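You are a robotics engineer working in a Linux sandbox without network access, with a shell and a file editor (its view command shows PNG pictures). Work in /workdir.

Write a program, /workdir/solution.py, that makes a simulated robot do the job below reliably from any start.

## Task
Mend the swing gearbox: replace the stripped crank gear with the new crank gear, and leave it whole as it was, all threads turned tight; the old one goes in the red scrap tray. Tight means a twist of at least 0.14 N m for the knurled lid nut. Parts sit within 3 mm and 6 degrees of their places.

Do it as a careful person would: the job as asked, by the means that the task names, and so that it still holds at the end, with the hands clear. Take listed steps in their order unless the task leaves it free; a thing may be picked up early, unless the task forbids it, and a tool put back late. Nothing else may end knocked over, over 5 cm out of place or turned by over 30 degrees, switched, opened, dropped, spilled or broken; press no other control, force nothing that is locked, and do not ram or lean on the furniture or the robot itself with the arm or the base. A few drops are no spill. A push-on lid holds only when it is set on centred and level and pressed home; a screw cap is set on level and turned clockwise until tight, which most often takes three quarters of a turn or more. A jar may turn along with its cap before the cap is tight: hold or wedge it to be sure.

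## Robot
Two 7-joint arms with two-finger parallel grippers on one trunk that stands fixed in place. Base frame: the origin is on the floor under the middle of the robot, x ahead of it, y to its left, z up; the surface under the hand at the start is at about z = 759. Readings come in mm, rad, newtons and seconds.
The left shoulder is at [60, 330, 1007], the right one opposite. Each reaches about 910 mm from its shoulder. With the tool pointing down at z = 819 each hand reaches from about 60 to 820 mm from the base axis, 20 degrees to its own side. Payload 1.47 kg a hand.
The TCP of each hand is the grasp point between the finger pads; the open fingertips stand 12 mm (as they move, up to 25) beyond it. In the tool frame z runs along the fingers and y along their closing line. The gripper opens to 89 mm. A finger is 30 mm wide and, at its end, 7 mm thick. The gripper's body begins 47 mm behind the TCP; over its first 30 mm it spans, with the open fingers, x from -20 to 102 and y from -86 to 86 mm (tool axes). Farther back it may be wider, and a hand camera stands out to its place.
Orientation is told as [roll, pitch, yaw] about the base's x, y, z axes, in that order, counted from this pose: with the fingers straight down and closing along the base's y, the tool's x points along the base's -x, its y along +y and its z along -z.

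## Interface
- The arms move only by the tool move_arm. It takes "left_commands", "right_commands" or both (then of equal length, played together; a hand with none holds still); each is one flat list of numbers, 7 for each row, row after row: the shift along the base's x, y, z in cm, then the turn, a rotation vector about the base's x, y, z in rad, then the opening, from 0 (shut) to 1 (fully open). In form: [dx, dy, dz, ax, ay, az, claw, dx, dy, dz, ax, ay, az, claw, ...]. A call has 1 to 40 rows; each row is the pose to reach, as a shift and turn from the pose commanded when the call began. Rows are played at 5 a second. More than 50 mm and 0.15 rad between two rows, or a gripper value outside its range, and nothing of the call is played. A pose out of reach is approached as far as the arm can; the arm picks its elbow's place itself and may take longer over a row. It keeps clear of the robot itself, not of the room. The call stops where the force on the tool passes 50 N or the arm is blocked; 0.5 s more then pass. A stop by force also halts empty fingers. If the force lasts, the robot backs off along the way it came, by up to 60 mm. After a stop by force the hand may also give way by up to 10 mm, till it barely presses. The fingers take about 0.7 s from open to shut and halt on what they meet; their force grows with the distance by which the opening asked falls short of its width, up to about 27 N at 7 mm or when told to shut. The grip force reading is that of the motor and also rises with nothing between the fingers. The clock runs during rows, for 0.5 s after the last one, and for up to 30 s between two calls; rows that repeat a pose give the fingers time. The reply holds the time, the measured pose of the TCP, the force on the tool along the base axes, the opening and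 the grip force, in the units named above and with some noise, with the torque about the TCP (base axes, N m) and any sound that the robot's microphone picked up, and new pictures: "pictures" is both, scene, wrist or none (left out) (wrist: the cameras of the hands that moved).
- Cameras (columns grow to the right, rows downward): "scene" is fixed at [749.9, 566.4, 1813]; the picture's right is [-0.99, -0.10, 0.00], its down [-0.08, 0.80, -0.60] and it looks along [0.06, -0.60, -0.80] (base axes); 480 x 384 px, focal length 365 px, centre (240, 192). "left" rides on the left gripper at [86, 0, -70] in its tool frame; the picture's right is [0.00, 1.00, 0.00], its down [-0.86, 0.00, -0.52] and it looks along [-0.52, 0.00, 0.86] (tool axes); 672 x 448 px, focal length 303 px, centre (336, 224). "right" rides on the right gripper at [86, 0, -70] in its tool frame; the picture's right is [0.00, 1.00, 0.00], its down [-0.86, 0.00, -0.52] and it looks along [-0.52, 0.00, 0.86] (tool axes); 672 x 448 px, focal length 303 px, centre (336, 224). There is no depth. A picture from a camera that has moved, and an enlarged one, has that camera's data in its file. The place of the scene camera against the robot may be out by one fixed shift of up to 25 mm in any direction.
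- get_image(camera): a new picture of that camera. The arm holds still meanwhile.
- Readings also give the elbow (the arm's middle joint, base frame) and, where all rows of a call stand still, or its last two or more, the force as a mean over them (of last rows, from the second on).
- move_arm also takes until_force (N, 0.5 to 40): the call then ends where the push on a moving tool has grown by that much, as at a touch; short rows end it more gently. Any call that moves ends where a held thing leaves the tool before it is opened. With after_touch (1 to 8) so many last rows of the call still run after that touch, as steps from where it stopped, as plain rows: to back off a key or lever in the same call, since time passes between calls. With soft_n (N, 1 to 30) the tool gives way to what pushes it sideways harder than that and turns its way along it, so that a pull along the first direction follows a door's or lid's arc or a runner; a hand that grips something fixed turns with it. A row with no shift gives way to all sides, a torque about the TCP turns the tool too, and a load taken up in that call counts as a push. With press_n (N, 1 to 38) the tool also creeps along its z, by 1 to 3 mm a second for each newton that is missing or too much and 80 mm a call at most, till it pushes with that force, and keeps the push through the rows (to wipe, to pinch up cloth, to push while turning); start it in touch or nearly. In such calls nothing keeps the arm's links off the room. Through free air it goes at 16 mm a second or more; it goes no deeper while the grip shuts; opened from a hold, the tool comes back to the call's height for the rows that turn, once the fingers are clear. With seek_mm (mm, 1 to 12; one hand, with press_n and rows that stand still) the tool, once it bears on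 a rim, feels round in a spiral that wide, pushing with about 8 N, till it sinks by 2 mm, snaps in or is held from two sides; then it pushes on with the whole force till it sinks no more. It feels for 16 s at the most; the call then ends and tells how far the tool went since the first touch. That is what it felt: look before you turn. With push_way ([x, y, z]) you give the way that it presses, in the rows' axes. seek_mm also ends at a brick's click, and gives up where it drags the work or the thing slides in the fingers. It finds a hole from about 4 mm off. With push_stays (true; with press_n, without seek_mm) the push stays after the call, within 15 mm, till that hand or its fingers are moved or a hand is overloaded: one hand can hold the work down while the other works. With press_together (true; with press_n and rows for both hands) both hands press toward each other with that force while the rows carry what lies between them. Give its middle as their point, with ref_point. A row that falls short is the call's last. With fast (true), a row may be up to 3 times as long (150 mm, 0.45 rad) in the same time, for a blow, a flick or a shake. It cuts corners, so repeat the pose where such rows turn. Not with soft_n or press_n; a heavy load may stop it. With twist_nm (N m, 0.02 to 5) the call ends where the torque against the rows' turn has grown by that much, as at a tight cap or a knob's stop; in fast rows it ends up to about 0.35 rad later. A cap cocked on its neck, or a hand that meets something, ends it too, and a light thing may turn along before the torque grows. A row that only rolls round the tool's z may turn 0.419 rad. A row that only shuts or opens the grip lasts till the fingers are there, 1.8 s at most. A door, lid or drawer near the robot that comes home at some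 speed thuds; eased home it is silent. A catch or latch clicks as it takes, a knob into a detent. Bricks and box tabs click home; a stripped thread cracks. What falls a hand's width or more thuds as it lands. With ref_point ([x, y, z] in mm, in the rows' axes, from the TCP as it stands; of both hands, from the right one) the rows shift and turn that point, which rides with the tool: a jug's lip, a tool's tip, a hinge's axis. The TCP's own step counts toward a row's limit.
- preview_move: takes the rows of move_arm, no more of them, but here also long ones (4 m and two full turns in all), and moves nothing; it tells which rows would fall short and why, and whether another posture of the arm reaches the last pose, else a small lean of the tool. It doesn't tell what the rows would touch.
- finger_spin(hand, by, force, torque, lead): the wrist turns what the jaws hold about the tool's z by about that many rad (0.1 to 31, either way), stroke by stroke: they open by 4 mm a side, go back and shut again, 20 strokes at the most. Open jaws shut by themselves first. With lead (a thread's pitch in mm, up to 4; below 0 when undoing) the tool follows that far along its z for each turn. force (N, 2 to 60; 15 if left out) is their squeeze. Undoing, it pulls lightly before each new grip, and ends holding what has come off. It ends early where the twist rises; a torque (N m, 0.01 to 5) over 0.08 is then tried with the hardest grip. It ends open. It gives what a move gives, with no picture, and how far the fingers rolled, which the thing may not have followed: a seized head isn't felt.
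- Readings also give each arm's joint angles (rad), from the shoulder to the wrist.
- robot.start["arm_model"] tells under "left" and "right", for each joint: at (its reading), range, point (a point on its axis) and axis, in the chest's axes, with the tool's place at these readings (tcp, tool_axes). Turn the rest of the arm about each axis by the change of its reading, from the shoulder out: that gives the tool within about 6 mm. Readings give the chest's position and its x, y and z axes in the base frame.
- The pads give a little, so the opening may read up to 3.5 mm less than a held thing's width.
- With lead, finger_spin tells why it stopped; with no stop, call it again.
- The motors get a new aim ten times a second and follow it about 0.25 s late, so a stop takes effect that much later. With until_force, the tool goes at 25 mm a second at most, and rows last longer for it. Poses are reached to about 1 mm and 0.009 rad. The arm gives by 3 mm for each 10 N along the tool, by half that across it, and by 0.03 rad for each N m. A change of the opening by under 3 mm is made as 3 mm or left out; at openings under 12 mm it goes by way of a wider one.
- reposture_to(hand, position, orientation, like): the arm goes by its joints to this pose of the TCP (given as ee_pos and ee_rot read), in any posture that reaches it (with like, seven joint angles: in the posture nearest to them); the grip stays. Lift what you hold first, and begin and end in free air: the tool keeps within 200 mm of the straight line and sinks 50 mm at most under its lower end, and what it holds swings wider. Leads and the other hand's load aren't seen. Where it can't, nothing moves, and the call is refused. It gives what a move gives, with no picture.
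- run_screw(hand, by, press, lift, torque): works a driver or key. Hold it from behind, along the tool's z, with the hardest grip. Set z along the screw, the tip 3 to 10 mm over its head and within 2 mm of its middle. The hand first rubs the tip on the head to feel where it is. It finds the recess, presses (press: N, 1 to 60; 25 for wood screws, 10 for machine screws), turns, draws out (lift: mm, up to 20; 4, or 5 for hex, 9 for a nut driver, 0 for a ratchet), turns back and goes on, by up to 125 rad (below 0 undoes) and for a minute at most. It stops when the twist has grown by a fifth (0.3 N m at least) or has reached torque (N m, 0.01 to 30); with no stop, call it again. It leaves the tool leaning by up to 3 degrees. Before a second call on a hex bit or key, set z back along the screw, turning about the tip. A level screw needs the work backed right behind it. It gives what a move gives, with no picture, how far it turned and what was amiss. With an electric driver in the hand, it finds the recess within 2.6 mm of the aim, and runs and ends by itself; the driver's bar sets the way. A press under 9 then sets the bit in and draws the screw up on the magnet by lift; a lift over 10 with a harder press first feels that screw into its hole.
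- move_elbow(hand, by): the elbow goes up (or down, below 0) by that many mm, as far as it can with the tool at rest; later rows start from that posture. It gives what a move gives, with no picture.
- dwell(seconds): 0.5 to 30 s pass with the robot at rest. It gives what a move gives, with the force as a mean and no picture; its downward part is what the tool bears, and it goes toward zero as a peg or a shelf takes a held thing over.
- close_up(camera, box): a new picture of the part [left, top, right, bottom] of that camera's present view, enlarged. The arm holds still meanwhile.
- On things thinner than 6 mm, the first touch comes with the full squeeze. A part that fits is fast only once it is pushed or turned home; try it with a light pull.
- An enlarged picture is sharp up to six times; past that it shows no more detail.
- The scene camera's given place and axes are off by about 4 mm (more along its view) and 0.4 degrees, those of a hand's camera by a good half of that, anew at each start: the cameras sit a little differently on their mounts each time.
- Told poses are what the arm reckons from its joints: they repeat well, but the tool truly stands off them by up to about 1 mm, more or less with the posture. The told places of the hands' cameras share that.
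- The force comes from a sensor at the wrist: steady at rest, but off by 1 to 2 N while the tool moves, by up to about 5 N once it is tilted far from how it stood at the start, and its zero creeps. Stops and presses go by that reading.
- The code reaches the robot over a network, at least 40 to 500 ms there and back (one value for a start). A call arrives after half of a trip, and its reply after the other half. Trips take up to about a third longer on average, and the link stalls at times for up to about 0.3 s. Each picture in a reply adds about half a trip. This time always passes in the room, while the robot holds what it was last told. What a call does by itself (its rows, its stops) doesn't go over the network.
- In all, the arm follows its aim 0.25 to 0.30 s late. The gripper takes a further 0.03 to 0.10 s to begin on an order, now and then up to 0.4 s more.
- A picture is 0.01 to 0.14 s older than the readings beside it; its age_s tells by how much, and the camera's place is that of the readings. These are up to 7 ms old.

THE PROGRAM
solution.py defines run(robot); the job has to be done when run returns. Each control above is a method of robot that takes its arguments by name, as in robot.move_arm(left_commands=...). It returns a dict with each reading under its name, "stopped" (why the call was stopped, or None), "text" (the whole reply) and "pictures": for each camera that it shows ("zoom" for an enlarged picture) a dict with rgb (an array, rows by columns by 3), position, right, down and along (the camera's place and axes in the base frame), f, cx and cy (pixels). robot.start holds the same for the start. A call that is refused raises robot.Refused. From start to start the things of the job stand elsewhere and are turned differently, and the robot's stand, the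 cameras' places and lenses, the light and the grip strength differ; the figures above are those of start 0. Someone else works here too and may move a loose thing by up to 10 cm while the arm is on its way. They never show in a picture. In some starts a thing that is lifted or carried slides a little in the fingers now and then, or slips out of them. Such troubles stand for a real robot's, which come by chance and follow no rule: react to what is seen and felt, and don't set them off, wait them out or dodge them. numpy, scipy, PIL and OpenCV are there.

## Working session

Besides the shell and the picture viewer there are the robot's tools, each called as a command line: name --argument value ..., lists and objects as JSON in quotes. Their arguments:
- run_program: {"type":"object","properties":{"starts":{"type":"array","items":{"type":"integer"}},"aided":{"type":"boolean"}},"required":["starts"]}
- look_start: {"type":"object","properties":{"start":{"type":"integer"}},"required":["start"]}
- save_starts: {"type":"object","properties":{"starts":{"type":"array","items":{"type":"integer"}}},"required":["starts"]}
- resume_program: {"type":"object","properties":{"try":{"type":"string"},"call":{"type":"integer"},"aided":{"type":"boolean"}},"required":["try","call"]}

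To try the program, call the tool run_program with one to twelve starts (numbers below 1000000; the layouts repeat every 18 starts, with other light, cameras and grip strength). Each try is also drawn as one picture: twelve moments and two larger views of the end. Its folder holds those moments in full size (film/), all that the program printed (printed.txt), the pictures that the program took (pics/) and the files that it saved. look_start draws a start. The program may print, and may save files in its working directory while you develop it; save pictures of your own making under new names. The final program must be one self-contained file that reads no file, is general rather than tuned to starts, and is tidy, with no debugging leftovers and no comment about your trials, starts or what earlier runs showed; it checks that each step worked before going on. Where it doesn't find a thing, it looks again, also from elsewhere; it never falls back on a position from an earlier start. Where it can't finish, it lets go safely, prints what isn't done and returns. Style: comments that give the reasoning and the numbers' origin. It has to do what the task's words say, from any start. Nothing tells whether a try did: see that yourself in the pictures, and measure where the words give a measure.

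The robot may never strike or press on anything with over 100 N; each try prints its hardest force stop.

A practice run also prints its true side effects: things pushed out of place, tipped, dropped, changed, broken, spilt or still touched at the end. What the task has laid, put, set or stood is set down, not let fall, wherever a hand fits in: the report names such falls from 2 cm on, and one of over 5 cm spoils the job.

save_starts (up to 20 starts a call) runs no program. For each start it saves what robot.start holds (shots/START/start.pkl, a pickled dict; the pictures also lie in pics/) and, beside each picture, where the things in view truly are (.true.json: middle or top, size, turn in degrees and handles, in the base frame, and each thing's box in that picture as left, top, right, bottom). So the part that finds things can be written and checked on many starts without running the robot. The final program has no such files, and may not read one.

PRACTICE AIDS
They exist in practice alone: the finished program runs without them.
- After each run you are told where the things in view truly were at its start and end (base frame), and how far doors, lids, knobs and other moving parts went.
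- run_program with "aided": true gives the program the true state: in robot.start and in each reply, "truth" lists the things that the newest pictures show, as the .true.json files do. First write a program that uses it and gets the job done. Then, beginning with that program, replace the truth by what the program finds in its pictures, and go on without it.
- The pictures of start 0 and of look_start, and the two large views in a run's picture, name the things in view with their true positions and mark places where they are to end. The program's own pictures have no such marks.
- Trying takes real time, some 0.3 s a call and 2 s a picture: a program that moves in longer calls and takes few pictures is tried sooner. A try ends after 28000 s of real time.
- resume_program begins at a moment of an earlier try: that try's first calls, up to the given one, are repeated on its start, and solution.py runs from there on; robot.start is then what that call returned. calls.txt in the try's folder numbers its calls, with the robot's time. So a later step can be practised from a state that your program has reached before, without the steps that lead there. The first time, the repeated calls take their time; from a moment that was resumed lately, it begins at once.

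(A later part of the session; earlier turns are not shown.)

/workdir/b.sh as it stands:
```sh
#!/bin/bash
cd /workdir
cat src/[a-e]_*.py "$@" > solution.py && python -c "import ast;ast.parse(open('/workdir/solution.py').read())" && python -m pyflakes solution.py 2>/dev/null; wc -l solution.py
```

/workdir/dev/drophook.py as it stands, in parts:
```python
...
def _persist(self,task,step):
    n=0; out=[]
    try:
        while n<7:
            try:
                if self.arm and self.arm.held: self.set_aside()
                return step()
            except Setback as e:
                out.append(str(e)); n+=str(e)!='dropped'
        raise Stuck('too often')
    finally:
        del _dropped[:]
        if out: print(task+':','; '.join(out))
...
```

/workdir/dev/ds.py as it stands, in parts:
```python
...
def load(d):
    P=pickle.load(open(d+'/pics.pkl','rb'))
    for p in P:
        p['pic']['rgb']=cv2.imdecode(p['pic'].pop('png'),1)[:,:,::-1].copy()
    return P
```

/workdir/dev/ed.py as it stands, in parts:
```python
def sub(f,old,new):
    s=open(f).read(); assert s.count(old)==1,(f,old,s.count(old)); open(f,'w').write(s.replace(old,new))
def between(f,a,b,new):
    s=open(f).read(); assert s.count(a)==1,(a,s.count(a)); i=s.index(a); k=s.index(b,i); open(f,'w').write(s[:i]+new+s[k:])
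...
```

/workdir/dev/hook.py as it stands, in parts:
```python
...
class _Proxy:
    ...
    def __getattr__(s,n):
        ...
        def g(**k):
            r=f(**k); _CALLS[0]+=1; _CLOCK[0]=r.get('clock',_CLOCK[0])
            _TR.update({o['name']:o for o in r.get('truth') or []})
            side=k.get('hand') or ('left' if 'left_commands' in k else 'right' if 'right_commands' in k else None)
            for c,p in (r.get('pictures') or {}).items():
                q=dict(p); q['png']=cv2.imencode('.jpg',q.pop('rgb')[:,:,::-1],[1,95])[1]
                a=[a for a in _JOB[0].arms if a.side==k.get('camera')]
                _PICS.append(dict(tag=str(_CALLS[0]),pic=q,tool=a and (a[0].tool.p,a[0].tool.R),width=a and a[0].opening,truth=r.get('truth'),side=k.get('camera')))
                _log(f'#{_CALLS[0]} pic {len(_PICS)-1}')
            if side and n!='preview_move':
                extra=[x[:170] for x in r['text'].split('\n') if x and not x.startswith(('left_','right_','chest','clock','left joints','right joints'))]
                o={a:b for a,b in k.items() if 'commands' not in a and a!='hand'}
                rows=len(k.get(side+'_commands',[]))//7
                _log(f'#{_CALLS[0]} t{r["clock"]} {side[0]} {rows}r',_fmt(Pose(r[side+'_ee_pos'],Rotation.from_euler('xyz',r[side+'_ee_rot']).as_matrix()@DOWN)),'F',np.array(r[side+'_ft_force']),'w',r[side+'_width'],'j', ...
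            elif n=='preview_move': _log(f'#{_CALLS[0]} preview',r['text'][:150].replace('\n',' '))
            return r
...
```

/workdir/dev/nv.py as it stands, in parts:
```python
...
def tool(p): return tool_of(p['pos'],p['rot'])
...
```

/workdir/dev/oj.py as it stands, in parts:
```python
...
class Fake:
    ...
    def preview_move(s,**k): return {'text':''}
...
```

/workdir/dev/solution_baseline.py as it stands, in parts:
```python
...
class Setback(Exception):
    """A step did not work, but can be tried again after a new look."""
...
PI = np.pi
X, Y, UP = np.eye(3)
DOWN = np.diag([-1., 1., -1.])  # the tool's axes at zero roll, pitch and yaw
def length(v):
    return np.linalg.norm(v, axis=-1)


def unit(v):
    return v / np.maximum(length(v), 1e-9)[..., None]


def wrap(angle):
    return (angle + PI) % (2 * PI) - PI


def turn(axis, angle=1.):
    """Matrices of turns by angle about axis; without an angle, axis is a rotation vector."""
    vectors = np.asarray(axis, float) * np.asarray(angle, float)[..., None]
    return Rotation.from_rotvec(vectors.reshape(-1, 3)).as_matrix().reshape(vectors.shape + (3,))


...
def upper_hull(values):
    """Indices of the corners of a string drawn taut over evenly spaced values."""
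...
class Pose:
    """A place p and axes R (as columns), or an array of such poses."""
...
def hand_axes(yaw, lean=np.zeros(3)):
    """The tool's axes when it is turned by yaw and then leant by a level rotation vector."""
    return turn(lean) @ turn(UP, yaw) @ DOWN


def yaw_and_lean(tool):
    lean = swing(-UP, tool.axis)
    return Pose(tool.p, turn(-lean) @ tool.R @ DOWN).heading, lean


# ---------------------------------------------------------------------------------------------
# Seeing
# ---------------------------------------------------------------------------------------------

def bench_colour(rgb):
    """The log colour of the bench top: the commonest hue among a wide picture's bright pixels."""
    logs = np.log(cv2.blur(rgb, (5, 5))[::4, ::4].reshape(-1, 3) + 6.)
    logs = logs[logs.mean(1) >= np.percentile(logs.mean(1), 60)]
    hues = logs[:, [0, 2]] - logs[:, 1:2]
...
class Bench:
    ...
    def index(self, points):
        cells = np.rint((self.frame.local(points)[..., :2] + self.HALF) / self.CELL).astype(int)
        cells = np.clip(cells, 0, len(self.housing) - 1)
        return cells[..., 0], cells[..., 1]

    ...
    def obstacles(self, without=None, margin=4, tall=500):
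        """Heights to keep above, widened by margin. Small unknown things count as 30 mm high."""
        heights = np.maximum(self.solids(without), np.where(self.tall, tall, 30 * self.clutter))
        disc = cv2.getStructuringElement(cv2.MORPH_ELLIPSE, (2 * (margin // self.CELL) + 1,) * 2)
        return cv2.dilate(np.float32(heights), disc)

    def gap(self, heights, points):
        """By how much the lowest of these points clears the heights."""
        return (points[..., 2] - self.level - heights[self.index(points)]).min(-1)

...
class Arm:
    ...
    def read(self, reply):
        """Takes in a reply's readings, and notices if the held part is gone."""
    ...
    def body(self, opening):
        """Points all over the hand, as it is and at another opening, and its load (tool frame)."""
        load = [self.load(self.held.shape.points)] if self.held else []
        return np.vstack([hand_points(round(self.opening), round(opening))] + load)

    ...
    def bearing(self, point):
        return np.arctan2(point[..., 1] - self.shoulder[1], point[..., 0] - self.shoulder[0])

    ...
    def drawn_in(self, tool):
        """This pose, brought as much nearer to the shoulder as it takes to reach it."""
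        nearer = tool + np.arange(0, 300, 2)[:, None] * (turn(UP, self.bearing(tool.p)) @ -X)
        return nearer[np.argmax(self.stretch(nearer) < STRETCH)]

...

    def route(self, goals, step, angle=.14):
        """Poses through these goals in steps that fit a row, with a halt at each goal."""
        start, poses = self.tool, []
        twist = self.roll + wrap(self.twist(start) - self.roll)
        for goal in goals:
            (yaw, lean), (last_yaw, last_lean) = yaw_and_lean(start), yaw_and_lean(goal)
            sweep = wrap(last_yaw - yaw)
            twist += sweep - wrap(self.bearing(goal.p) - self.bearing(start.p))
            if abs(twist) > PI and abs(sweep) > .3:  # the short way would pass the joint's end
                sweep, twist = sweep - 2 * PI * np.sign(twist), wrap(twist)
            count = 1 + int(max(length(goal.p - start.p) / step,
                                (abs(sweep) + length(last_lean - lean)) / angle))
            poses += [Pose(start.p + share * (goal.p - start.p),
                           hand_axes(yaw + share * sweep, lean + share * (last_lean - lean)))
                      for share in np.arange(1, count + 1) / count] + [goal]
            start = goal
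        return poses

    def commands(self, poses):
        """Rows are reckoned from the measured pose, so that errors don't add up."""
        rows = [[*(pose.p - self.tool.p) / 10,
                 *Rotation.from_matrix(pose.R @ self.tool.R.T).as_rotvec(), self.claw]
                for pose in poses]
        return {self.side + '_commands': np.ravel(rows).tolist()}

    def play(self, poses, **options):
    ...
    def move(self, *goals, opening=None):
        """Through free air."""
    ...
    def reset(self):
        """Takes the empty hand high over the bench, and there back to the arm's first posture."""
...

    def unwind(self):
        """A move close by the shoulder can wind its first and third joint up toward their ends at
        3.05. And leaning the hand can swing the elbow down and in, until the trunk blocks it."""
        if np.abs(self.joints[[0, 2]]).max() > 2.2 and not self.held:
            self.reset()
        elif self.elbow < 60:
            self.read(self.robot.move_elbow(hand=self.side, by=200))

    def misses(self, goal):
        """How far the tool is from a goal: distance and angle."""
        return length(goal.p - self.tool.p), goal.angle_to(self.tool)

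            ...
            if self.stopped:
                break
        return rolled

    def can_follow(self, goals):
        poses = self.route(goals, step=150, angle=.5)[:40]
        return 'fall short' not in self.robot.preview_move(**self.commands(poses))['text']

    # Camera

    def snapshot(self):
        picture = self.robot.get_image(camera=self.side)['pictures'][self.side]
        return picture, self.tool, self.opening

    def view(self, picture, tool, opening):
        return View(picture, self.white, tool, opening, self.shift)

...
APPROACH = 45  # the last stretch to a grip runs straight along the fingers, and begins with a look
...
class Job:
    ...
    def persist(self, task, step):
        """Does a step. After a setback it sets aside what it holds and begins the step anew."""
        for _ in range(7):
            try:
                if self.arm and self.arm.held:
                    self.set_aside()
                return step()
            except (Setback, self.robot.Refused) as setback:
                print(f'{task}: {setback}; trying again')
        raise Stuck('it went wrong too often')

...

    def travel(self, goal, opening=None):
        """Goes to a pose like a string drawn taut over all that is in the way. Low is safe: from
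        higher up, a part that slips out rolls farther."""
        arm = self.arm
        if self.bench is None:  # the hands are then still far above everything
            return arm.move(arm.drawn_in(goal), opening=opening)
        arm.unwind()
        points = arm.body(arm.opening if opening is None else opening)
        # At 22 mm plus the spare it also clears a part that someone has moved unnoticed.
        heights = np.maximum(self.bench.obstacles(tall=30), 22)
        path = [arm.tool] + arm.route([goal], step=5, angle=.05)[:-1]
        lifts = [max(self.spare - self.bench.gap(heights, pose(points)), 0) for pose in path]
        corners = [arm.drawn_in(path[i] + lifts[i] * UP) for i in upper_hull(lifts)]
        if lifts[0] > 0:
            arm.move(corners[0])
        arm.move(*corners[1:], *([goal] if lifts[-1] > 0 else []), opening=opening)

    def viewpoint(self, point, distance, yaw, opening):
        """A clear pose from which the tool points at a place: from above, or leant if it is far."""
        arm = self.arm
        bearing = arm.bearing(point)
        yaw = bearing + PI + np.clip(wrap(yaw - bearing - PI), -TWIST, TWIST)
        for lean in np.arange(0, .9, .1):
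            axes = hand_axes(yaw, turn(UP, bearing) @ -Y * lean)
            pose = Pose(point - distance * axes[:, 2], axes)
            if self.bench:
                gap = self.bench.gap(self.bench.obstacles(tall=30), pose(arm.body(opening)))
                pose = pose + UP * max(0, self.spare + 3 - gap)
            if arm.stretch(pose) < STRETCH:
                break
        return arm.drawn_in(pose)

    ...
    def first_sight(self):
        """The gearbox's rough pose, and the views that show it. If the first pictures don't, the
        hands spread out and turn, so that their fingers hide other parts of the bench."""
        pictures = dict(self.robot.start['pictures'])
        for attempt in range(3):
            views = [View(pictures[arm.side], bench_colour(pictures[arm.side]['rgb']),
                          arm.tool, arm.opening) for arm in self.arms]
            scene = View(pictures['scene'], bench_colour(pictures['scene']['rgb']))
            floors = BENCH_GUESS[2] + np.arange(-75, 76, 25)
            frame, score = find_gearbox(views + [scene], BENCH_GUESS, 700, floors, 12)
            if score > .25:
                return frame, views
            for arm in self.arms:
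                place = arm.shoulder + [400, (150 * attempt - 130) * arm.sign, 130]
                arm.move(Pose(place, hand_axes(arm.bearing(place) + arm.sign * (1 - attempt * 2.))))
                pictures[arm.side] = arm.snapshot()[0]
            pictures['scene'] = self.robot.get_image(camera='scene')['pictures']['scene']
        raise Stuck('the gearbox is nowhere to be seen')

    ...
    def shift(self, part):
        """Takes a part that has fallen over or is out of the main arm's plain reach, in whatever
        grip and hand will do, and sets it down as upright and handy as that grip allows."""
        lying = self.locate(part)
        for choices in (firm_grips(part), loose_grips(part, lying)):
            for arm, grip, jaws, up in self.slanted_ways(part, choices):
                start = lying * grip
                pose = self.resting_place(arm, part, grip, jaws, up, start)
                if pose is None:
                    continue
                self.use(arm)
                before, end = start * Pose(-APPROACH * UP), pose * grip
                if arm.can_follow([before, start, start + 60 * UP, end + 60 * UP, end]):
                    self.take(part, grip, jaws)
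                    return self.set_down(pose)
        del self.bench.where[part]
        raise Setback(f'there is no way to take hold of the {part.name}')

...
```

View /workdir/runs/067_start2001/film.png

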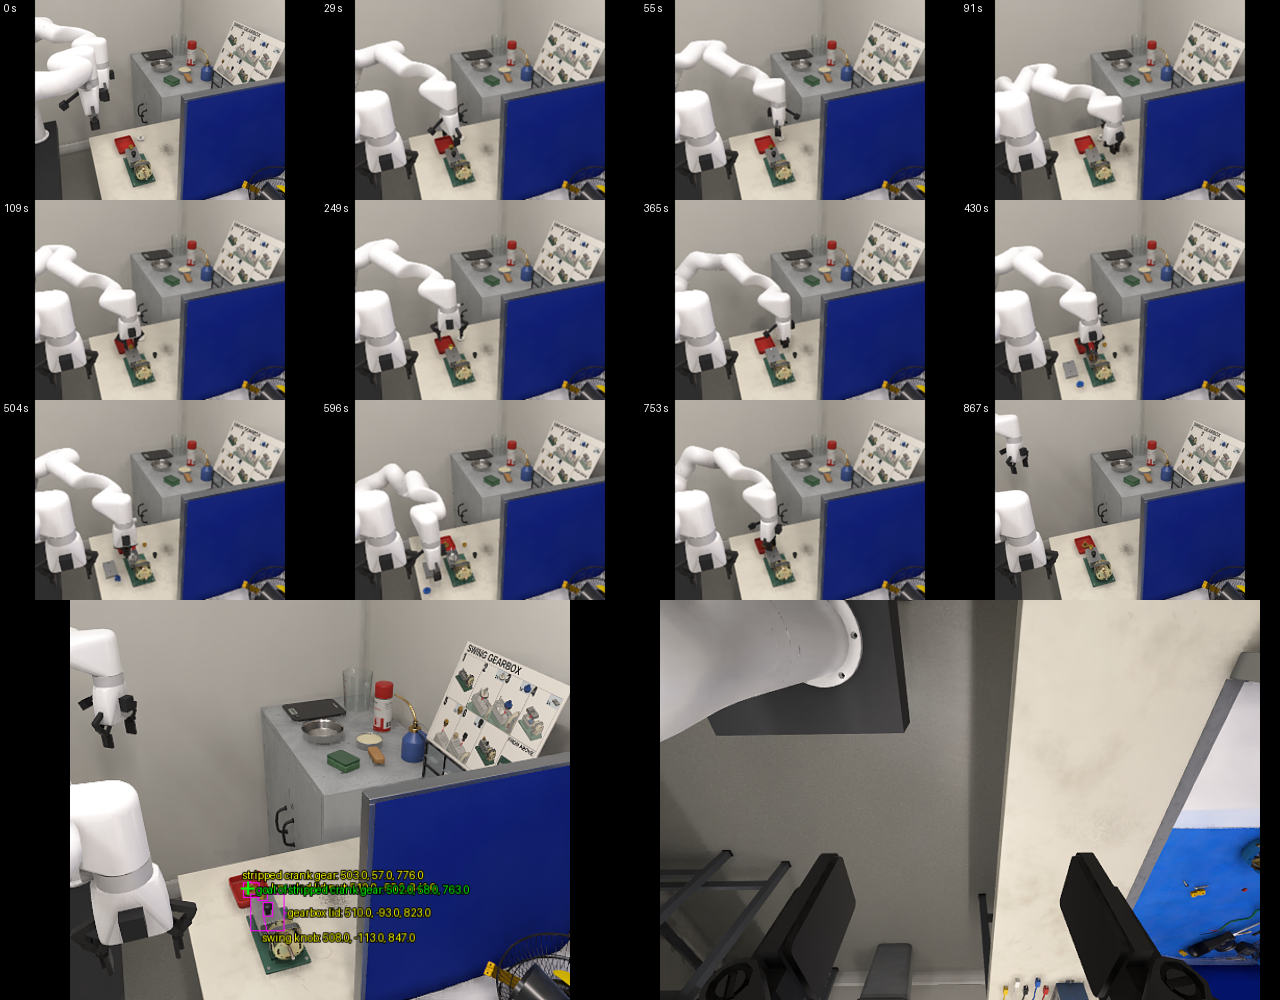

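```bash
cd /workdir && ls runs/067_start2001 runs/067_start2001/pics | head -30; cat lg.sh ev.sh; ./ev.sh runs/066_start131 "FORCED" 60 2>/dev/null | cut -c1-220 | head -90
```

```text
runs/067_start2001:
calls.txt
film
film.png
pics
printed.txt
solution.py

runs/067_start2001/pics:
000_left.json
000_left.png
000_right.json
000_right.png
000_scene.json
000_scene.png
004_left.json
004_left.png
006_left.json
006_left.png
008_left.json
008_left.png
011_zoom.json
011_zoom.png
013_zoom.json
013_zoom.png
016_zoom.json
016_zoom.png
024_zoom.json
024_zoom.png
027_zoom.json
#!/bin/bash
# lg.sh dir from-pattern nlines
L=$1/log.txt; n=$(grep -nE "${2:-^> survey}" $L | sed -n ${4:-1}p | cut -d: -f1)
tail -n +$n $L | sed -E 's/ j \[[^]]*\]//; s/; the commanded pose[^]]*//; s/the force on the tool changed by as much as was asked/TOUCH/; s/stopped in row ([0-9]+) \([a-z]+ hand\):/stop\1/; s/ +/ /2g' | grep -vE " pic |^ *< inspect|^ *> inspect" | cut -c1-200 | head -${3:-60}
#!/bin/bash
# ev.sh dir pattern nlines [nth]: events only
L=$1/log.txt; n=$(grep -nE "${2:-FORCED}" $L | sed -n ${4:-1}p | cut -d: -f1)
tail -n +$n $L | grep -vE "^ *#[0-9]+ t|^ *[<>] (inspect|plain_way|resting_place|let_go|set_aside|find)|^ *! (set_down|set_aside|put_on|take_off|scrap)" | awk '/ pic [0-9]+$/{p=p" "$NF; next}{if(p)print "pics"p; p=""; print}' | sed -E 's/^ +//; s/ +/ /g' | cut -c1-170 | head -${3:-40}
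FORCED DROP lid [-46.9 33.35 118.63]
> take_off lid 
pics 12 13 14 15 16 17
recognise lid [620.54 602.65 767. ] 1.63 <[622.2 599.1 774. ] yaw 160 lean 0> ERR [-0.82 -0.89 -0.99]
> shift lid 
#76 preview every row is in reach
> take lid <[-30.6 26.8 -13.3] hd 0 tilt 60.0> [18.40,2.40] 
pics 18
judge inspect lid 1.77 <[622.7 599.6 774.2] yaw 160 lean 1> ERR [-0.19 -0.41 -0.75] 
> set_down <[551.4 659.3 806.7] hd 152 tilt 60.0> 
< shift None 4.6s 
pics 19 20 21 22 23 24
recognise lid [540.54 642.65 767. ] 1.59 <[522.5 637.6 773.9] yaw -166 lean 1> ERR [-0.61 -0.36 -1.08]
> shift lid 
#104 preview every row is in reach
> take lid <[-34.9 -26.8 -15.8] hd 0 tilt 60.0> [18.40,2.40] 
pics 25
judge inspect lid 1.66 <[523. 637.7 775.3] yaw -166 lean 0> ERR [ 0.09 -0.28 0.32] 
> set_down <[503.3 678.3 806.7] hd 103 tilt 60.0> 
! shift Setback('the arm was stopped: out of reach') 
> set_down <[568.3 676.3 806.7] hd 73 tilt 60.0> 
> set_down <[581.7 692.9 806.7] hd 43 tilt 60.0> 
> take_off lid 
pics 26 27
! find Setback('the arm was stopped: out of reach') 
> take_off lid 
pics 28 29
! find Setback('the arm was stopped: out of reach') 
> take_off lid 
pics 30 31
! find Setback('the arm was stopped: out of reach') 
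> take_off lid 
pics 32 33
! find Setback('the arm was stopped: out of reach') 
> withdraw left 
! withdraw Setback('the arm was stopped: out of reach') 
> withdraw left 
> reset 
! withdraw Setback('the arm was stopped: out of reach') 
> withdraw left 
> reset 
```

```bash
cd /workdir && grep -n "set_down <\[503.3" runs/066_start131/log.txt | head -1; awk 'NR>=1' runs/066_start131/log.txt | grep -A45 "set_down <\[503.3" | grep -E "^ *#|^ *[>!]" | sed -E 's/ +/ /g; s/F \[[^]]*\]//' | cut -c1-260 | head -48; python - <<'E'
import pickle,json
d=pickle.load(open('/workdir/shots/0/start.pkl','rb'))
for j in d['arm_model']['left']['joints'] if 'joints' in d['arm_model']['left'] else d['arm_model']['left']: print(j)
E
```

```text
209:  > set_down <[503.3 678.3 806.7] hd 103 tilt 60.0> 
 > set_down <[503.3 678.3 806.7] hd 103 tilt 60.0> 
 #114 t398.8 l 3r <[482.9 655.6 827.4] yaw -166 lean 61>  w 2.9 j [-1.21 0.3 0.43 2.36 2.34 0.58 -2.84] e 265 
 #115 t407.6 l 40r <[511.7 660.8 894.2] yaw 167 lean 37>  w 2.9 j [-0.42 0.52 0.12 1.71 2.21 -0.74 -3.05] e 229 
 #116 t411.9 l 40r <[519.1 663.4 895.4] yaw 159 lean 42>  w 2.9 j [-0.89 0.99 0.99 1.47 1.58 -1.47 -3.06] e 138 ['left hand out of reach, approached as far as the arm can: row 18 (row 18: joint 7 at its end (1 is at the shoulder); short by 2.0 mm and 0.052 rad
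 ! set_down Setback('the arm was stopped: out of reach') 
 ! shift Setback('the arm was stopped: out of reach') 
! take_off Setback('the arm was stopped: out of reach') 
> set_aside 
 > resting_place left lid <[-34.2 -26.8 -15. ] hd 0 tilt 60.3> [18.40,2.40] [-0.8 -0.33 0.5 ] <[519.1 663.4 895.4] yaw 159 lean 42> 
 > set_down <[568.3 676.3 806.7] hd 73 tilt 60.0> 
 #117 t413.0 l 35r <[519.1 663.2 895.2] yaw 159 lean 42>  w 2.9 j [-0.9 1. 1.02 1.48 1.56 -1.48 -3.06] e 135 ['left hand out of reach, approached as far as the arm can: row 1 (row 1: joint 7 at its end (1 is at the shoulder); short by 8.0 mm and 0.087 rad)']
 ! set_down Setback('the arm was stopped: out of reach') 
! set_aside Setback('the arm was stopped: out of reach') 
> set_aside 
 > resting_place left lid <[-34.2 -26.8 -15. ] hd 0 tilt 60.3> [18.40,2.40] [-0.8 -0.33 0.5 ] <[519.1 663.2 895.2] yaw 159 lean 42> 
 > set_down <[581.7 692.9 806.7] hd 43 tilt 60.0> 
 #118 t414.1 l 40r <[519. 663.6 896.2] yaw 159 lean 42>  w 2.9 j [-0.91 1.01 1.05 1.48 1.54 -1.5 -3.06] e 133 ['left hand out of reach, approached as far as the arm can: row 1 (row 1: joint 7 at its end (1 is at the shoulder); short by 5.0 mm and 0.087 rad)']
 ! set_down Setback('the arm was stopped: out of reach') 
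! set_aside Setback('the arm was stopped: out of reach') 
> set_aside 
 > resting_place left lid <[-34.2 -26.8 -15. ] hd 0 tilt 60.3> [18.40,2.40] [-0.8 -0.33 0.5 ] <[519. 663.6 896.2] yaw 159 lean 42> 
 #119 t417.8 l 40r <[519.6 663.6 860.7] yaw 159 lean 42>  w 2.9 j [-0.84 0.98 0.88 1.51 1.6 -1.38 -3. ] e 134 {'until_force': 3} ["stopped in row 14 (left hand): the force on the tool changed by as much as was asked; the commanded pose now lies on the row's li
 #120 t419.1 l 35r <[519.9 663.6 860.6] yaw 159 lean 42>  w 2.9 j [-0.83 0.98 0.88 1.51 1.6 -1.37 -3. ] e 135 {'until_force': 7} ["stopped in row 3 (left hand): the force on the tool changed by as much as was asked; the commanded pose now lies on the row's lin
 > let_go lid None 
 #121 t420.6 l 3r <[519.9 663.5 860.6] yaw 159 lean 42>  w 18.1 j [-0.83 0.98 0.88 1.51 1.6 -1.37 -3. ] e 134 
 #122 t421.9 l 3r <[520.5 633.3 893.4] yaw 159 lean 42>  w 18.1 j [-0.81 0.92 0.92 1.54 1.66 -1.43 -2.99] e 153 
> take_off lid 
 > find lid 
 #123 t427.8 l 26r <[ 443.2 559.8 1049.6] yaw -45 lean 0>  w 88.7 j [-1.07 0.59 0.96 1.23 2.66 -1.56 -0.97] e 227 
 #124 pic 26
 #125 t429.7 l 4r <[ 530.7 471.9 1048.8] yaw -45 lean 0>  w 88.7 j [-0.48 0.73 0.49 0.81 2.82 -1.65 -0.92] e 186 
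 #126 pic 27
 #127 t431.1 l 4r <[ 534.7 468.3 1048.7] yaw -45 lean 0>  w 88.7 j [-0.38 0.74 0.25 0.76 2.98 -1.65 -0.99] e 183 ['left hand out of reach, approached as far as the arm can: row 1 (row 1: joint 6 at its end (1 is at the shoulder); short by 37.0 mm and 0.0 rad)'
 ! find Setback('the arm was stopped: out of reach') 
! take_off Setback('the arm was stopped: out of reach') 
> take_off lid 
 > find lid 
 #128 t432.6 l 4r <[ 441.7 560.8 1049.1] yaw -45 lean 0>  w 88.7 j [-0.8 0.47 0.41 1.22 2.96 -1.49 -1.19] e 240 
 #129 pic 28
 #130 t434.5 l 4r <[ 531.8 470.9 1049.2] yaw -45 lean 0>  w 88.7 j [-0.39 0.73 0.27 0.77 2.96 -1.66 -0.98] e 183 
 #131 pic 29
 #132 t435.6 l 4r <[ 532. 470.2 1049.5] yaw -45 lean 0>  w 88.7 j [-0.39 0.74 0.27 0.76 2.96 -1.66 -0.98] e 182 ['left hand out of reach, approached as far as the arm can: row 1 (row 1: joint 5, 6 at its end (1 is at the shoulder); short by 40.0 mm and 0.0 rad
 ! find Setback('the arm was stopped: out of reach') 
at
range
point
axis
slides
tcp
tool_axes
```

```bash
cd /workdir && grep -h "preview" runs/0[4-6]*/log.txt | grep -v "every row" | sed -E 's/^ *#[0-9]+ //' | cut -c1-200 | sort | uniq -c | sort -rn | head -20
```

```text
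      2 preview right hand would fall short: row 8, 9, 10, 11, 12, 13, 14, 15, 16, 17, 18, 19 (row 8: joint 7 at its end (1 is at the shoulder); short by 11.0 mm and 
      2 preview left hand would fall short: row 7, 8, 9, 10, 11, 12, 13, 14, 15, 16, 17, 18, 19 (row 7: joint 7 at its end (1 is at the shoulder); short by 16.0 mm an
      1 preview right hand would fall short: row 9, 10, 11, 12, 13, 14, 15, 16, 17, 18, 19, 20, 21, 22, 23, 24 (row 9: the arm would meet the robot's body; short by 5
      1 preview right hand would fall short: row 8, 9, 10, 11, 12, 13, 14, 15, 16, 17, 18, 19, 20, 21, 22, 23 (row 8: joint 2, 7 at its end (1 is at the shoulder); sh
      1 preview right hand would fall short: row 8, 9, 10, 11, 12, 13, 14, 15, 16, 17, 18, 19, 20, 21 (row 8: joint 7 at its end (1 is at the shoulder); short by 6.0 
      1 preview right hand would fall short: row 8, 9, 10, 11, 12, 13, 14, 15, 16, 17, 18, 19, 20, 21 (row 8: joint 7 at its end (1 is at the shoulder); short by 13.0
      1 preview right hand would fall short: row 8, 9, 10, 11, 12, 13, 14, 15, 16, 17, 18, 19, 20 (row 8: joint 7 at its end (1 is at the shoulder); short by 13.0 mm 
      1 preview right hand would fall short: row 8, 9, 10, 11, 12, 13, 14, 15, 16, 17, 18, 19, 20 (row 8: joint 2, 7 at its end (1 is at the shoulder); short by 10.0 
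      1 preview right hand would fall short: row 8, 9, 10, 11, 12, 13, 14, 15, 16, 17 (row 8: joint 7 at its end (1 is at the shoulder); short by 5.0 mm and 0.925 rad
      1 preview right hand would fall short: row 8, 9, 10, 11, 12, 13, 14, 15, 16 (row 8: joint 7 at its end (1 is at the shoulder); short by 1.0 mm and 0.96 rad; ano
      1 preview right hand would fall short: row 8, 9, 10, 11, 12, 13, 14 (row 8: joint 7 at its end (1 is at the shoulder); short by 1.0 mm and 1.466 rad; another po
      1 preview right hand would fall short: row 7, 8, 9, 10, 11, 12, 13, 14, 15, 16, 17, 18, 19, 20, 21 (row 7: joint 7 at its end (1 is at the shoulder); short by 1
      1 preview right hand would fall short: row 7, 8, 9, 10, 11, 12, 13, 14, 15, 16, 17, 18, 19, 20 (row 7: joint 7 at its end (1 is at the shoulder); short by 13.0 
      1 preview right hand would fall short: row 7, 8, 9, 10, 11, 12, 13, 14, 15, 16, 17, 18, 19 (row 7: joint 7 at its end (1 is at the shoulder); short by 11.0 mm a
      1 preview right hand would fall short: row 7, 8, 9, 10, 11, 12, 13, 14, 15, 16, 17, 18, 19 (row 7: joint 7 at its end (1 is at the shoulder); short by 1.0 mm an
      1 preview right hand would fall short: row 7, 8, 9, 10, 11, 12, 13, 14, 15, 16, 17, 18 (row 7: joint 7 at its end (1 is at the shoulder); short by 0.0 mm and 1.
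      1 preview right hand would fall short: row 7, 8, 9, 10, 11, 12, 13, 14, 15, 16 (row 7: joint 7 at its end (1 is at the shoulder); short by 2.0 mm and 0.367 rad;
      1 preview right hand would fall short: row 7, 8, 9, 10, 11, 12, 13, 14, 15, 16 (row 7: joint 7 at its end (1 is at the shoulder); short by 0.0 mm and 1.518 rad;
      1 preview right hand would fall short: row 7, 8, 9, 10, 11, 12, 13, 14, 15, 16 (row 7: joint 7 at its end (1 is at the shoulder); short by 0.0 mm and 1.222 rad;
      1 preview right hand would fall short: row 7, 8, 9, 10, 11, 12, 13 (row 7: joint 7 at its end (1 is at the shoulder); short by 1.0 mm and 1.728 rad; another pos
```

```bash
cd /workdir && tail -32 runs/066_start131/log.txt | sed -E 's/ +/ /g; s/F \[[^]]*\]//' | cut -c1-330; python - <<'E'
import pickle,json
d=pickle.load(open('/workdir/shots/0/start.pkl','rb'))
print(d['arm_model']['left']['range'],d['arm_model']['right']['range'])
E
```

```text
! take_off Setback('the arm was stopped: out of reach') 
> take_off lid 
 > find lid 
 #133 t437.3 l 4r <[ 442.3 560. 1048.2] yaw -45 lean 0>  w 88.7 j [-0.78 0.47 0.39 1.22 2.97 -1.49 -1.2 ] e 240 
 #134 pic 30
 #135 t439.1 l 4r <[ 531.7 471.7 1049.9] yaw -45 lean 0>  w 88.7 j [-0.44 0.74 0.41 0.78 2.86 -1.67 -0.94] e 184 
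 #136 pic 31
 #137 t440.3 l 4r <[ 533.4 470. 1050.1] yaw -45 lean 0>  w 88.7 j [-0.35 0.74 0.17 0.75 3.03 -1.66 -1.02] e 182 ['left hand out of reach, approached as far as the arm can: row 1 (row 1: joint 5, 6 at its end (1 is at the shoulder); short by 39.0 mm and 0.0 rad)']
 ! find Setback('the arm was stopped: out of reach') 
! take_off Setback('the arm was stopped: out of reach') 
> take_off lid 
 > find lid 
 #138 t441.8 l 4r <[ 442.1 559.9 1048.2] yaw -45 lean 0>  w 88.7 j [-0.78 0.47 0.39 1.22 2.98 -1.49 -1.2 ] e 240 
 #139 pic 32
 #140 t443.6 l 4r <[ 531.4 472.2 1049.2] yaw -45 lean 0>  w 88.7 j [-0.44 0.74 0.41 0.78 2.87 -1.66 -0.94] e 184 
 #141 pic 33
 #142 t444.9 l 4r <[ 533.9 468.9 1049.4] yaw -45 lean 0>  w 88.7 j [-0.33 0.74 0.13 0.75 3.05 -1.66 -1.02] e 182 ['left hand out of reach, approached as far as the arm can: row 1 (row 1: joint 5, 6 at its end (1 is at the shoulder); short by 38.0 mm and 0.0 rad)']
 ! find Setback('the arm was stopped: out of reach') 
! take_off Setback('the arm was stopped: out of reach') 
> withdraw left 
 #143 t449.9 l 23r <[ 269.1 422.7 1092.7] yaw 158 lean 0>  w 88.7 j [-2.01 0.77 2.36 2.07 2.63 -1.65 -3.05] e 237 ['left hand out of reach, approached as far as the arm can: row 21 (row 21: joint 6, 7 at its end (1 is at the shoulder); short by 7.0 mm and 0.07 rad)']
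! withdraw Setback('the arm was stopped: out of reach') 
> withdraw left 
 > reset 
 #144 t450.8 l 2r <[ 269.8 421.7 1094.5] yaw 158 lean 0>  w 88.7 j [-2. 0.76 2.36 2.06 2.63 -1.66 -3.05] e 238 ['left hand out of reach, approached as far as the arm can: row 1 (row 1: joint 6, 7 at its end (1 is at the shoulder); short by 38.0 mm and 0.0 rad)']
 #145 t451.8 l 10r <[ 269.2 421.1 1093.5] yaw 157 lean 0>  w 88.7 j [-2. 0.77 2.36 2.07 2.63 -1.66 -3.06] e 237 ['left hand out of reach, approached as far as the arm can: row 1 (row 1: joint 6, 7 at its end (1 is at the shoulder); short by 3.0 mm and 0.122 rad)']
! withdraw Setback('the arm was stopped: out of reach') 
> withdraw left 
 > reset 
 #146 t452.7 l 2r <[ 269.9 420.2 1095. ] yaw 157 lean 0>  w 88.7 j [-1.99 0.76 2.36 2.07 2.63 -1.66 -3.06] e 237 ['left hand out of reach, approached as far as the arm can: row 1 (row 1: joint 6, 7 at its end (1 is at the shoulder); short by 37.0 mm and 0.0 rad)']
 #147 t461.7 l 0r <[ 339.3 512.1 1131.7] yaw 0 lean 0>  w 88.7 j [-0.93 -0.48 0.25 2. 0.11 1.6 2.44] e 283 {'position': [338.9, 512.2, 1131.9], 'orientation': [0.0, -0.002, 0.0], 'like': [-0.932, -0.482, 0.251, 2.005, 0.117, 1.604, 2.436]} 
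 #148 t469.4 l 35r <[ 249.7 420.1 1097.4] yaw 91 lean 0>  w 88.7 j [ 0.38 -1.04 -0.39 2.34 -0.34 1.79 -1.46] e 189 
[[-3.05433, 3.05433], [-2.02458, 2.05949], [-3.05433, 3.05433], [-0.05236, 3.15905], [-3.05433, 3.05433], [-1.65806, 3.10669], [-3.05433, 3.05433]] [[-3.05433, 3.05433], [-2.02458, 2.05949], [-3.05433, 3.05433], [-0.05236, 3.15905], [-3.05433, 3.05433], [-1.65806, 3.10669], [-3.05433, 3.05433]]
```

```bash
cd /workdir && cat dev/ed.py && cp -r src /workdir/dev/src_v67 && python - <<'E'
exec(open('dev/ed.py').read())
import re
s=open(D).read()
a=s.index("    def route(self, goals, step, angle=.14):"); b=s.index("    def commands(self, poses):")
s=s[:a]+'''    def ways(self, start, goal):
        """Two lists of poses that lead to a goal: the hand can turn the short way round or the
        long one. The way that leaves the last joint nearer to its middle comes first."""
        short = wrap(yaw_and_lean(goal)[0] - yaw_and_lean(start)[0])
        twist = self.roll + wrap(self.twist(start) - self.roll)
        twist -= wrap(self.bearing(goal.p) - self.bearing(start.p))
        sweeps = sorted([short, short - np.copysign(2 * PI, short)], key=lambda by: abs(twist + by))
        return [glide(start, goal, sweep, 1 + int(abs(sweep) / 3)) for sweep in sweeps]

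    def route(self, goals, step, angle=.14):
        """Poses through these goals in steps that fit a row, with a halt at each goal."""
        start, poses = self.tool, []
        for goal in goals:
            (yaw, lean), (last_yaw, last_lean) = yaw_and_lean(start), yaw_and_lean(goal)
            sweep = wrap(last_yaw - yaw)
            count = 1 + int(max(length(goal.p - start.p) / step,
                                (abs(sweep) + length(last_lean - lean)) / angle))
            poses += glide(start, goal, sweep, count) + [goal]
            start = goal
        return poses

'''+s[b:]
s=s.replace('''    return Pose(tool.p, turn(-lean) @ tool.R @ DOWN).heading, lean

''','''    return Pose(tool.p, turn(-lean) @ tool.R @ DOWN).heading, lean


def glide(start, goal, sweep, count):
    """Even steps from one pose of the tool to another, while its yaw changes by sweep."""
    (yaw, lean), (_, last_lean) = yaw_and_lean(start), yaw_and_lean(goal)
    return [Pose(start.p + share * (goal.p - start.p),
                 hand_axes(yaw + share * sweep, lean + share * (last_lean - lean)))
            for share in np.arange(1, count + 1) / count]

''')
open(D,'w').write(s)
E
grep -n "def glide" -B6 -A10 src/*.py | head -40
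```

```text
def sub(f,old,new):
    s=open(f).read(); assert s.count(old)==1,(f,old,s.count(old)); open(f,'w').write(s.replace(old,new))
def between(f,a,b,new):
    s=open(f).read(); assert s.count(a)==1,(a,s.count(a)); i=s.index(a); k=s.index(b,i); open(f,'w').write(s[:i]+new+s[k:])
A,B,C,D,J=['src/'+n for n in 'a_geometry.py b_vision.py c_bench.py d_arm.py e_job.py'.split()]
```

```bash
cd /workdir && python - <<'E'
exec(open('dev/ed.py').read())
sub(A,'''    return Pose(tool.p, turn(-lean) @ tool.R @ DOWN).heading, lean
''','''    return Pose(tool.p, turn(-lean) @ tool.R @ DOWN).heading, lean


def glide(start, goal, sweep, count):
    """Even steps from one pose of the tool to another, while its yaw changes by sweep."""
    (yaw, lean), (_, last_lean) = yaw_and_lean(start), yaw_and_lean(goal)
    return [Pose(start.p + share * (goal.p - start.p),
                 hand_axes(yaw + share * sweep, lean + share * (last_lean - lean)))
            for share in np.arange(1, count + 1) / count]
''')
between(D,"    def unwind(self):","    def misses(",'''    def unwind(self):
        """A move close by the shoulder can wind its first and third joint up toward their ends at
        3.05. And leaning the hand can flip the wrist over (its hinge then reads below zero), or
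        swing the elbow down and in until the trunk blocks it."""
        if (np.abs(self.joints[[0, 2]]).max() > 2.2 or self.joints[5] < 0) and not self.held:
            self.reset()
        elif self.elbow < 60:
            self.read(self.robot.move_elbow(hand=self.side, by=200))

''')
between(D,"    def can_follow(","    # Camera",'''    def can_follow(self, goals):
        rows = self.commands(self.route(goals, step=150, angle=.5)[:40])
        try:
            return 'fall short' not in self.robot.preview_move(**rows)['text']
        except self.robot.Refused:  # more than two full turns in all
            return False

''')
between(J,"    def travel(self, goal","    def viewpoint(",'''    def overhead(self, way, opening):
        """The corners of a way that is drawn taut like a string over all that stands under it. Low
        is safe: from higher up, a part that slips out rolls farther."""
        arm, bench = self.arm, self.bench
        path = [arm.tool] + arm.route(way, step=5, angle=.05)[:-1]
        lifts = np.zeros(len(path))
        if bench:  # until it is mapped, the hands stay far above everything
            points = arm.body(arm.opening if opening is None else opening)
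            # At 22 mm plus the spare it also clears a part that someone has moved unnoticed.
            heights = np.maximum(bench.obstacles(tall=30), 22)
            lifts = np.maximum([self.spare - bench.gap(heights, pose(points)) for pose in path], 0)
        hull = upper_hull(lifts)
        knots = sorted({*hull, *range(0, len(path), 60)})  # under half a turn from one to the next
        corners = [arm.drawn_in(path[i] + np.interp(i, hull, lifts[hull]) * UP) for i in knots]
        return corners + [way[-1]] * bool(lifts[-1])

    def travel(self, goal, opening=None):
        """Goes to a pose by a way that is clear and that the arm can follow."""
        arm = self.arm
        arm.unwind()
        for way in arm.ways(arm.tool, goal):
            corners = self.overhead(way, opening)
            if arm.can_follow(corners):
                if corners[0].p[2] > arm.tool.p[2]:  # the jaws only change once they are clear
                    arm.move(corners[0])
                return arm.move(*corners[1:], opening=opening)
        if not arm.held:
            arm.reset()
        raise Setback('the arm cannot get there')

''')
sub(J,'''            for arm in self.arms:
                place = arm.shoulder + [400, (150 * attempt - 130) * arm.sign, 130]
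                arm.move(Pose(place, hand_axes(arm.bearing(place) + arm.sign * (1 - attempt * 2.))))
''','''            for arm in self.arms:
                place = arm.shoulder + [400, (150 * attempt - 130) * arm.sign, 130]
                goal = Pose(place, hand_axes(arm.bearing(place) + arm.sign * (1 - attempt * 2.)))
                arm.move(*arm.ways(arm.tool, goal)[0])
''')
sub(J,'''                before, end = start * Pose(-APPROACH * UP), pose * grip
                if arm.can_follow([before, start, start + 60 * UP, end + 60 * UP, end]):
''','''                there, _ = arm.ways(arm.tool, start * Pose(-APPROACH * UP))
                lifted, end = start + 60 * UP, pose * grip
                if any(arm.can_follow([*there, start, lifted, *carry, end])
                       for carry in arm.ways(lifted, end + 60 * UP)):
''')
sub(J,"        for _ in range(7):\n            try:\n                if self.arm","        for _ in range(10):\n            try:\n                if self.arm")
E
sed -i 's/while n<7:/while n<10:/' dev/drophook.py; ./b.sh dev/hook.py dev/drophook.py; awk 'length>100' src/*.py
```

```text
1927 solution.py
```

run_program --starts '[131]' --aided true

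```text
start 131: the program ran to its end; ended at 324 s after 242 calls; force stops 0; side effects: none; picture: runs/068_start131/film.png
truly, at the start (base frame, mm): new crank gear middle [468.0, 399.0, 772.0], turned 22.0 degrees; gearbox lid middle [567.0, 437.0, 823.0], turned -45.0 degrees; knurled lid nut middle [541.0, 463.0, 841.0], turned -45.0 degrees; swing knob middle [581.0, 421.0, 847.0], turned -45.0 degrees; swing scrap top [428.0, 561.0, 763.0], turned 173.0 degrees; red scrap tray middle [428.0, 561.0, 771.0], turned 173.0 degrees
truly, at the end (base frame, mm): new crank gear middle [468.0, 399.0, 772.0], turned 22.0 degrees; gearbox lid middle [567.0, 437.0, 823.0], turned -45.0 degrees; knurled lid nut middle [541.0, 463.0, 841.0], turned -45.0 degrees; swing knob middle [581.0, 421.0, 847.0], turned -45.0 degrees; swing scrap top [428.0, 561.0, 763.0], turned 173.0 degrees; red scrap tray middle [428.0, 561.0, 771.0], turned 173.0 degrees
truly, parts that move: press ram slides from 0 (shut) to 44 (open) mm: -0 at the start, -0 to -0 on the way, -0 at the end
find the gearbox, the tray and the new gear: the arm cannot get there; the arm cannot get there; the arm cannot get there; the arm cannot get there; the arm cannot get there; the arm cannot get there; the arm cannot get there; the arm cannot get there; the arm cannot get there; the arm cannot get there
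Giving up: too often. Not done: find the gearbox, the tray and the new gear; pull the knob off; unscrew the lid nut; lift the lid off; lift the worm wheel out; put the stripped gear into the scrap tray; fit the new crank gear; fit the worm wheel; fit the lid; screw the lid nut tight; push the knob home; see that the stripped gear is still in the tray.
calls 242 clock 324.4 cpu 45
```

```bash
cd /workdir && sed -i "s/r\['text'\]\[:150\]/r['text'][:330]/" dev/hook.py; head -30 runs/068_start131/log.txt | sed -E 's/ +/ /g; s/F \[[^]]*\]//' | cut -c1-300; head -14 runs/066_start131/log.txt | sed -E 's/ +/ /g; s/F \[[^]]*\]//' | cut -c1-300
```

```text
> survey 
 > first_sight 
 < first_sight [<[558. 440. 759.] hd -44 tilt 0.0>,[v,v]] 0.9s 
 > withdraw right 
 #1 preview every row is in reach
 #2 t4.9 r 14r <[ 249.9 -420.2 1097.4] yaw -91 lean 0>  w 88.7 j [ 0. -0.94 -0.23 2.35 -0.18 1.72 -1.72] e 214 
 #3 preview every row is in reach
 #4 t7.1 l 7r <[ 431.8 560.3 1048.8] yaw -44 lean 0>  w 88.7 j [-0.81 -0.15 0.24 1.96 0.04 1.32 1.8 ] e 297 
 #5 pic 0
 #6 preview every row is in reach
 #7 t9.8 l 4r <[ 521. 475.5 1049.3] yaw -43 lean 0>  w 88.7 j [-0.68 0.02 0.38 1.78 -0.01 1.35 2.08] e 292 
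 #8 pic 1
 #9 preview every row is in reach
 #10 t11.7 l 4r <[ 612.7 387.8 1048.8] yaw -44 lean 0>  w 88.7 j [-0.48 0.3 0.46 1.46 -0.13 1.41 2.36] e 267 
 #11 pic 2
 #12 preview every row is in reach
 #13 t15.7 l 5r <[556.5 446.6 914.5] yaw -47 lean 0>  w 88.7 j [-0.59 0.2 0.38 1.97 -0.09 0.99 2.16] e 278 
 #14 pic 3
 #15 preview every row is in reach
 #16 t20.7 l 16r <[558.5 444.5 914. ] yaw -167 lean 0>  w 88.7 j [-0.85 0.24 0.67 1.96 -0.17 0.99 0.13] e 275 
 #17 pic 4
 #18 preview every row is in reach
 #19 t25.2 l 17r <[557. 445.8 913.5] yaw 73 lean 0>  w 88.7 j [-1.09 0.3 0.94 1.97 -0.29 1.01 -1.89] e 271 
 #20 pic 5
 judge foot_of knob 1.25 <[580.2 420.4 835.1] hd 0 tilt 0.0> ERR [-0.82 -0.57 2.08]
 judge foot_of lid nut 1.36 <[540.4 462.7 832.3] hd 0 tilt 0.0> ERR [-0.62 -0.25 1.33]
 > set_frame [580.18 420.43 835.08] [540.38 462.75 832.33] 
 > touch_bench 
 #21 preview left hand would fall short: row 10, 11, 12, 13, 14, 15, 16, 17 (row 10: joint 7 at its end (1 is at the shoulder); short by 1.0 mm and 1.117 rad; anot
 #22 preview left hand would fall short: row 8, 9, 10, 11 (row 8: joint 7 at its end (1 is at the shoulder); short by 10.0 mm and 0.07 rad; another posture of the 
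> survey 
 > first_sight 
 < first_sight [<[558. 440. 759.] hd -44 tilt 0.0>,[v,v]] 1.2s 
 > withdraw right 
 #1 t4.9 r 13r <[ 249.7 -420.4 1096.9] yaw -91 lean 0>  w 88.7 j [ 0.01 -0.94 -0.23 2.36 -0.18 1.71 -1.72] e 213 
 #2 t7.0 l 7r <[ 431.6 560.3 1049.2] yaw -44 lean 0>  w 88.7 j [-0.81 -0.15 0.24 1.96 0.03 1.32 1.8 ] e 297 
 #3 pic 0
 #4 t8.8 l 4r <[ 521.7 474.8 1049.3] yaw -44 lean 0>  w 88.7 j [-0.68 0.02 0.38 1.79 -0.01 1.34 2.08] e 292 
 #5 pic 1
 #6 t10.7 l 4r <[ 612.4 388.1 1048.6] yaw -44 lean 0>  w 88.7 j [-0.48 0.29 0.46 1.46 -0.13 1.41 2.36] e 267 
 #7 pic 2
 #8 t15.2 l 5r <[556.2 445.8 914.1] yaw -46 lean 0>  w 88.7 j [-0.59 0.2 0.38 1.97 -0.08 0.99 2.16] e 278 
 #9 pic 3
 #10 t19.5 l 17r <[558.2 445.5 913.7] yaw -167 lean 0>  w 88.7 j [-0.84 0.24 0.66 1.96 -0.17 1. 0.12] e 275 
```

```bash
cd /workdir && cat > solution.py <<'E'
import numpy as np
def run(robot):
    print(robot.start['left_joint angles'])
    for sign in (1,-1):
      for step in (.5,.14):
        for wrapped in (True,False):
            a=sign*np.arange(1,41)*step
            a=a[np.abs(a)<4.3]
            if wrapped: a=(a+np.pi)%(2*np.pi)-np.pi
            rows=np.zeros((len(a),7)); rows[:,5]=a; rows[:,6]=1
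            try: print(sign,step,wrapped,len(a),robot.preview_move(left_commands=rows.ravel().tolist())['text'][:260])
            except robot.Refused as e: print(sign,step,wrapped,'refused',e)
E
```

```text
(no output)
```

run_program --starts '[0]' --aided true

```text
start 0: the program ran to its end; ended at 1 s after 8 calls; force stops 0; side effects: none; picture: runs/069_start0/film.png
truly, at the start (base frame, mm): new crank gear middle [647.0, 138.0, 772.0], turned 40.0 degrees; gearbox lid middle [610.0, -42.0, 823.0], turned -90.0 degrees; knurled lid nut middle [610.0, -5.0, 841.0], turned -90.0 degrees; swing knob middle [608.0, -63.0, 847.0], turned -90.0 degrees; swing scrap top [505.0, 47.0, 763.0], turned -92.0 degrees; red scrap tray middle [505.0, 47.0, 771.0], turned -92.0 degrees
truly, at the end (base frame, mm): new crank gear middle [647.0, 138.0, 772.0], turned 40.0 degrees; gearbox lid middle [610.0, -42.0, 823.0], turned -90.0 degrees; knurled lid nut middle [610.0, -5.0, 841.0], turned -90.0 degrees; swing knob middle [608.0, -63.0, 847.0], turned -90.0 degrees; swing scrap top [505.0, 47.0, 763.0], turned -92.0 degrees; red scrap tray middle [505.0, 47.0, 771.0], turned -92.0 degrees
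[0.932, -0.363, -0.276, 1.897, -0.098, 1.595, -2.471]
1 0.5 True 8 left hand would fall short: row 7, 8 (row 7: joint 1, 7 at its end (1 is at the shoulder); short by 2.0 mm and 0.995 rad; another posture of the arm reaches the last pose)
1 0.5 False 8 every row is in reach
1 0.14 True 30 left hand would fall short: row 23, 24, 25, 26, 27, 28, 29, 30 (row 23: joint 1, 7 at its end (1 is at the shoulder); short by 1.0 mm and 1.292 rad; another posture of the arm reaches the last pose)
1 0.14 False 30 every row is in reach
-1 0.5 True 8 left hand would fall short: row 4, 5, 6, 7 (row 4: joint 1, 7 at its end (1 is at the shoulder); short by 1.0 mm and 0.209 rad; another posture of the arm reaches the last pose)
-1 0.5 False 8 left hand would fall short: row 4, 5, 6, 7, 8 (row 4: joint 1, 7 at its end (1 is at the shoulder); short by 1.0 mm and 0.209 rad; another posture of the arm reaches the last pose)
-1 0.14 True 30 left hand would fall short: row 14, 15, 16, 17, 18, 19, 20, 21, 22, 23 (row 14: joint 1, 7 at its end (1 is at the shoulder); short by 2.0 mm and 0.175 rad; another posture of the arm reaches the last pose)
-1 0.14 False 30 left hand would fall short: row 14, 15, 16, 17, 18, 19, 20, 21, 22, 23, 24, 25, 26, 27, 28, 29, 30 (row 14: joint 1, 7 at its end (1 is at the shoulder); short by 2.0 mm and 0.175 rad; another posture of the arm reaches the last pose)
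```

```bash
cd /workdir && python - <<'E'
exec(open('dev/ed.py').read())
between(D,"    def commands(self, poses):","    def play(",'''    def commands(self, poses):
        """Rows are reckoned from the measured pose, so that errors don't add up. Their turns count
        on past half a turn, or a preview would take the hand all the way back there."""
        rows, turned = [], np.zeros(3)
        for pose in poses:
            vector = Rotation.from_matrix(pose.R @ self.tool.R.T).as_rotvec()
            turned = min(vector, vector - 2 * PI * unit(vector), key=lambda v: length(v - turned))
            rows += [*(pose.p - self.tool.p) / 10, *turned, self.claw]
        return {self.side + '_commands': list(map(float, rows))}

''')
E
./b.sh dev/hook.py dev/drophook.py; awk 'length>100' src/*.py
```

```text
1930 solution.py
```

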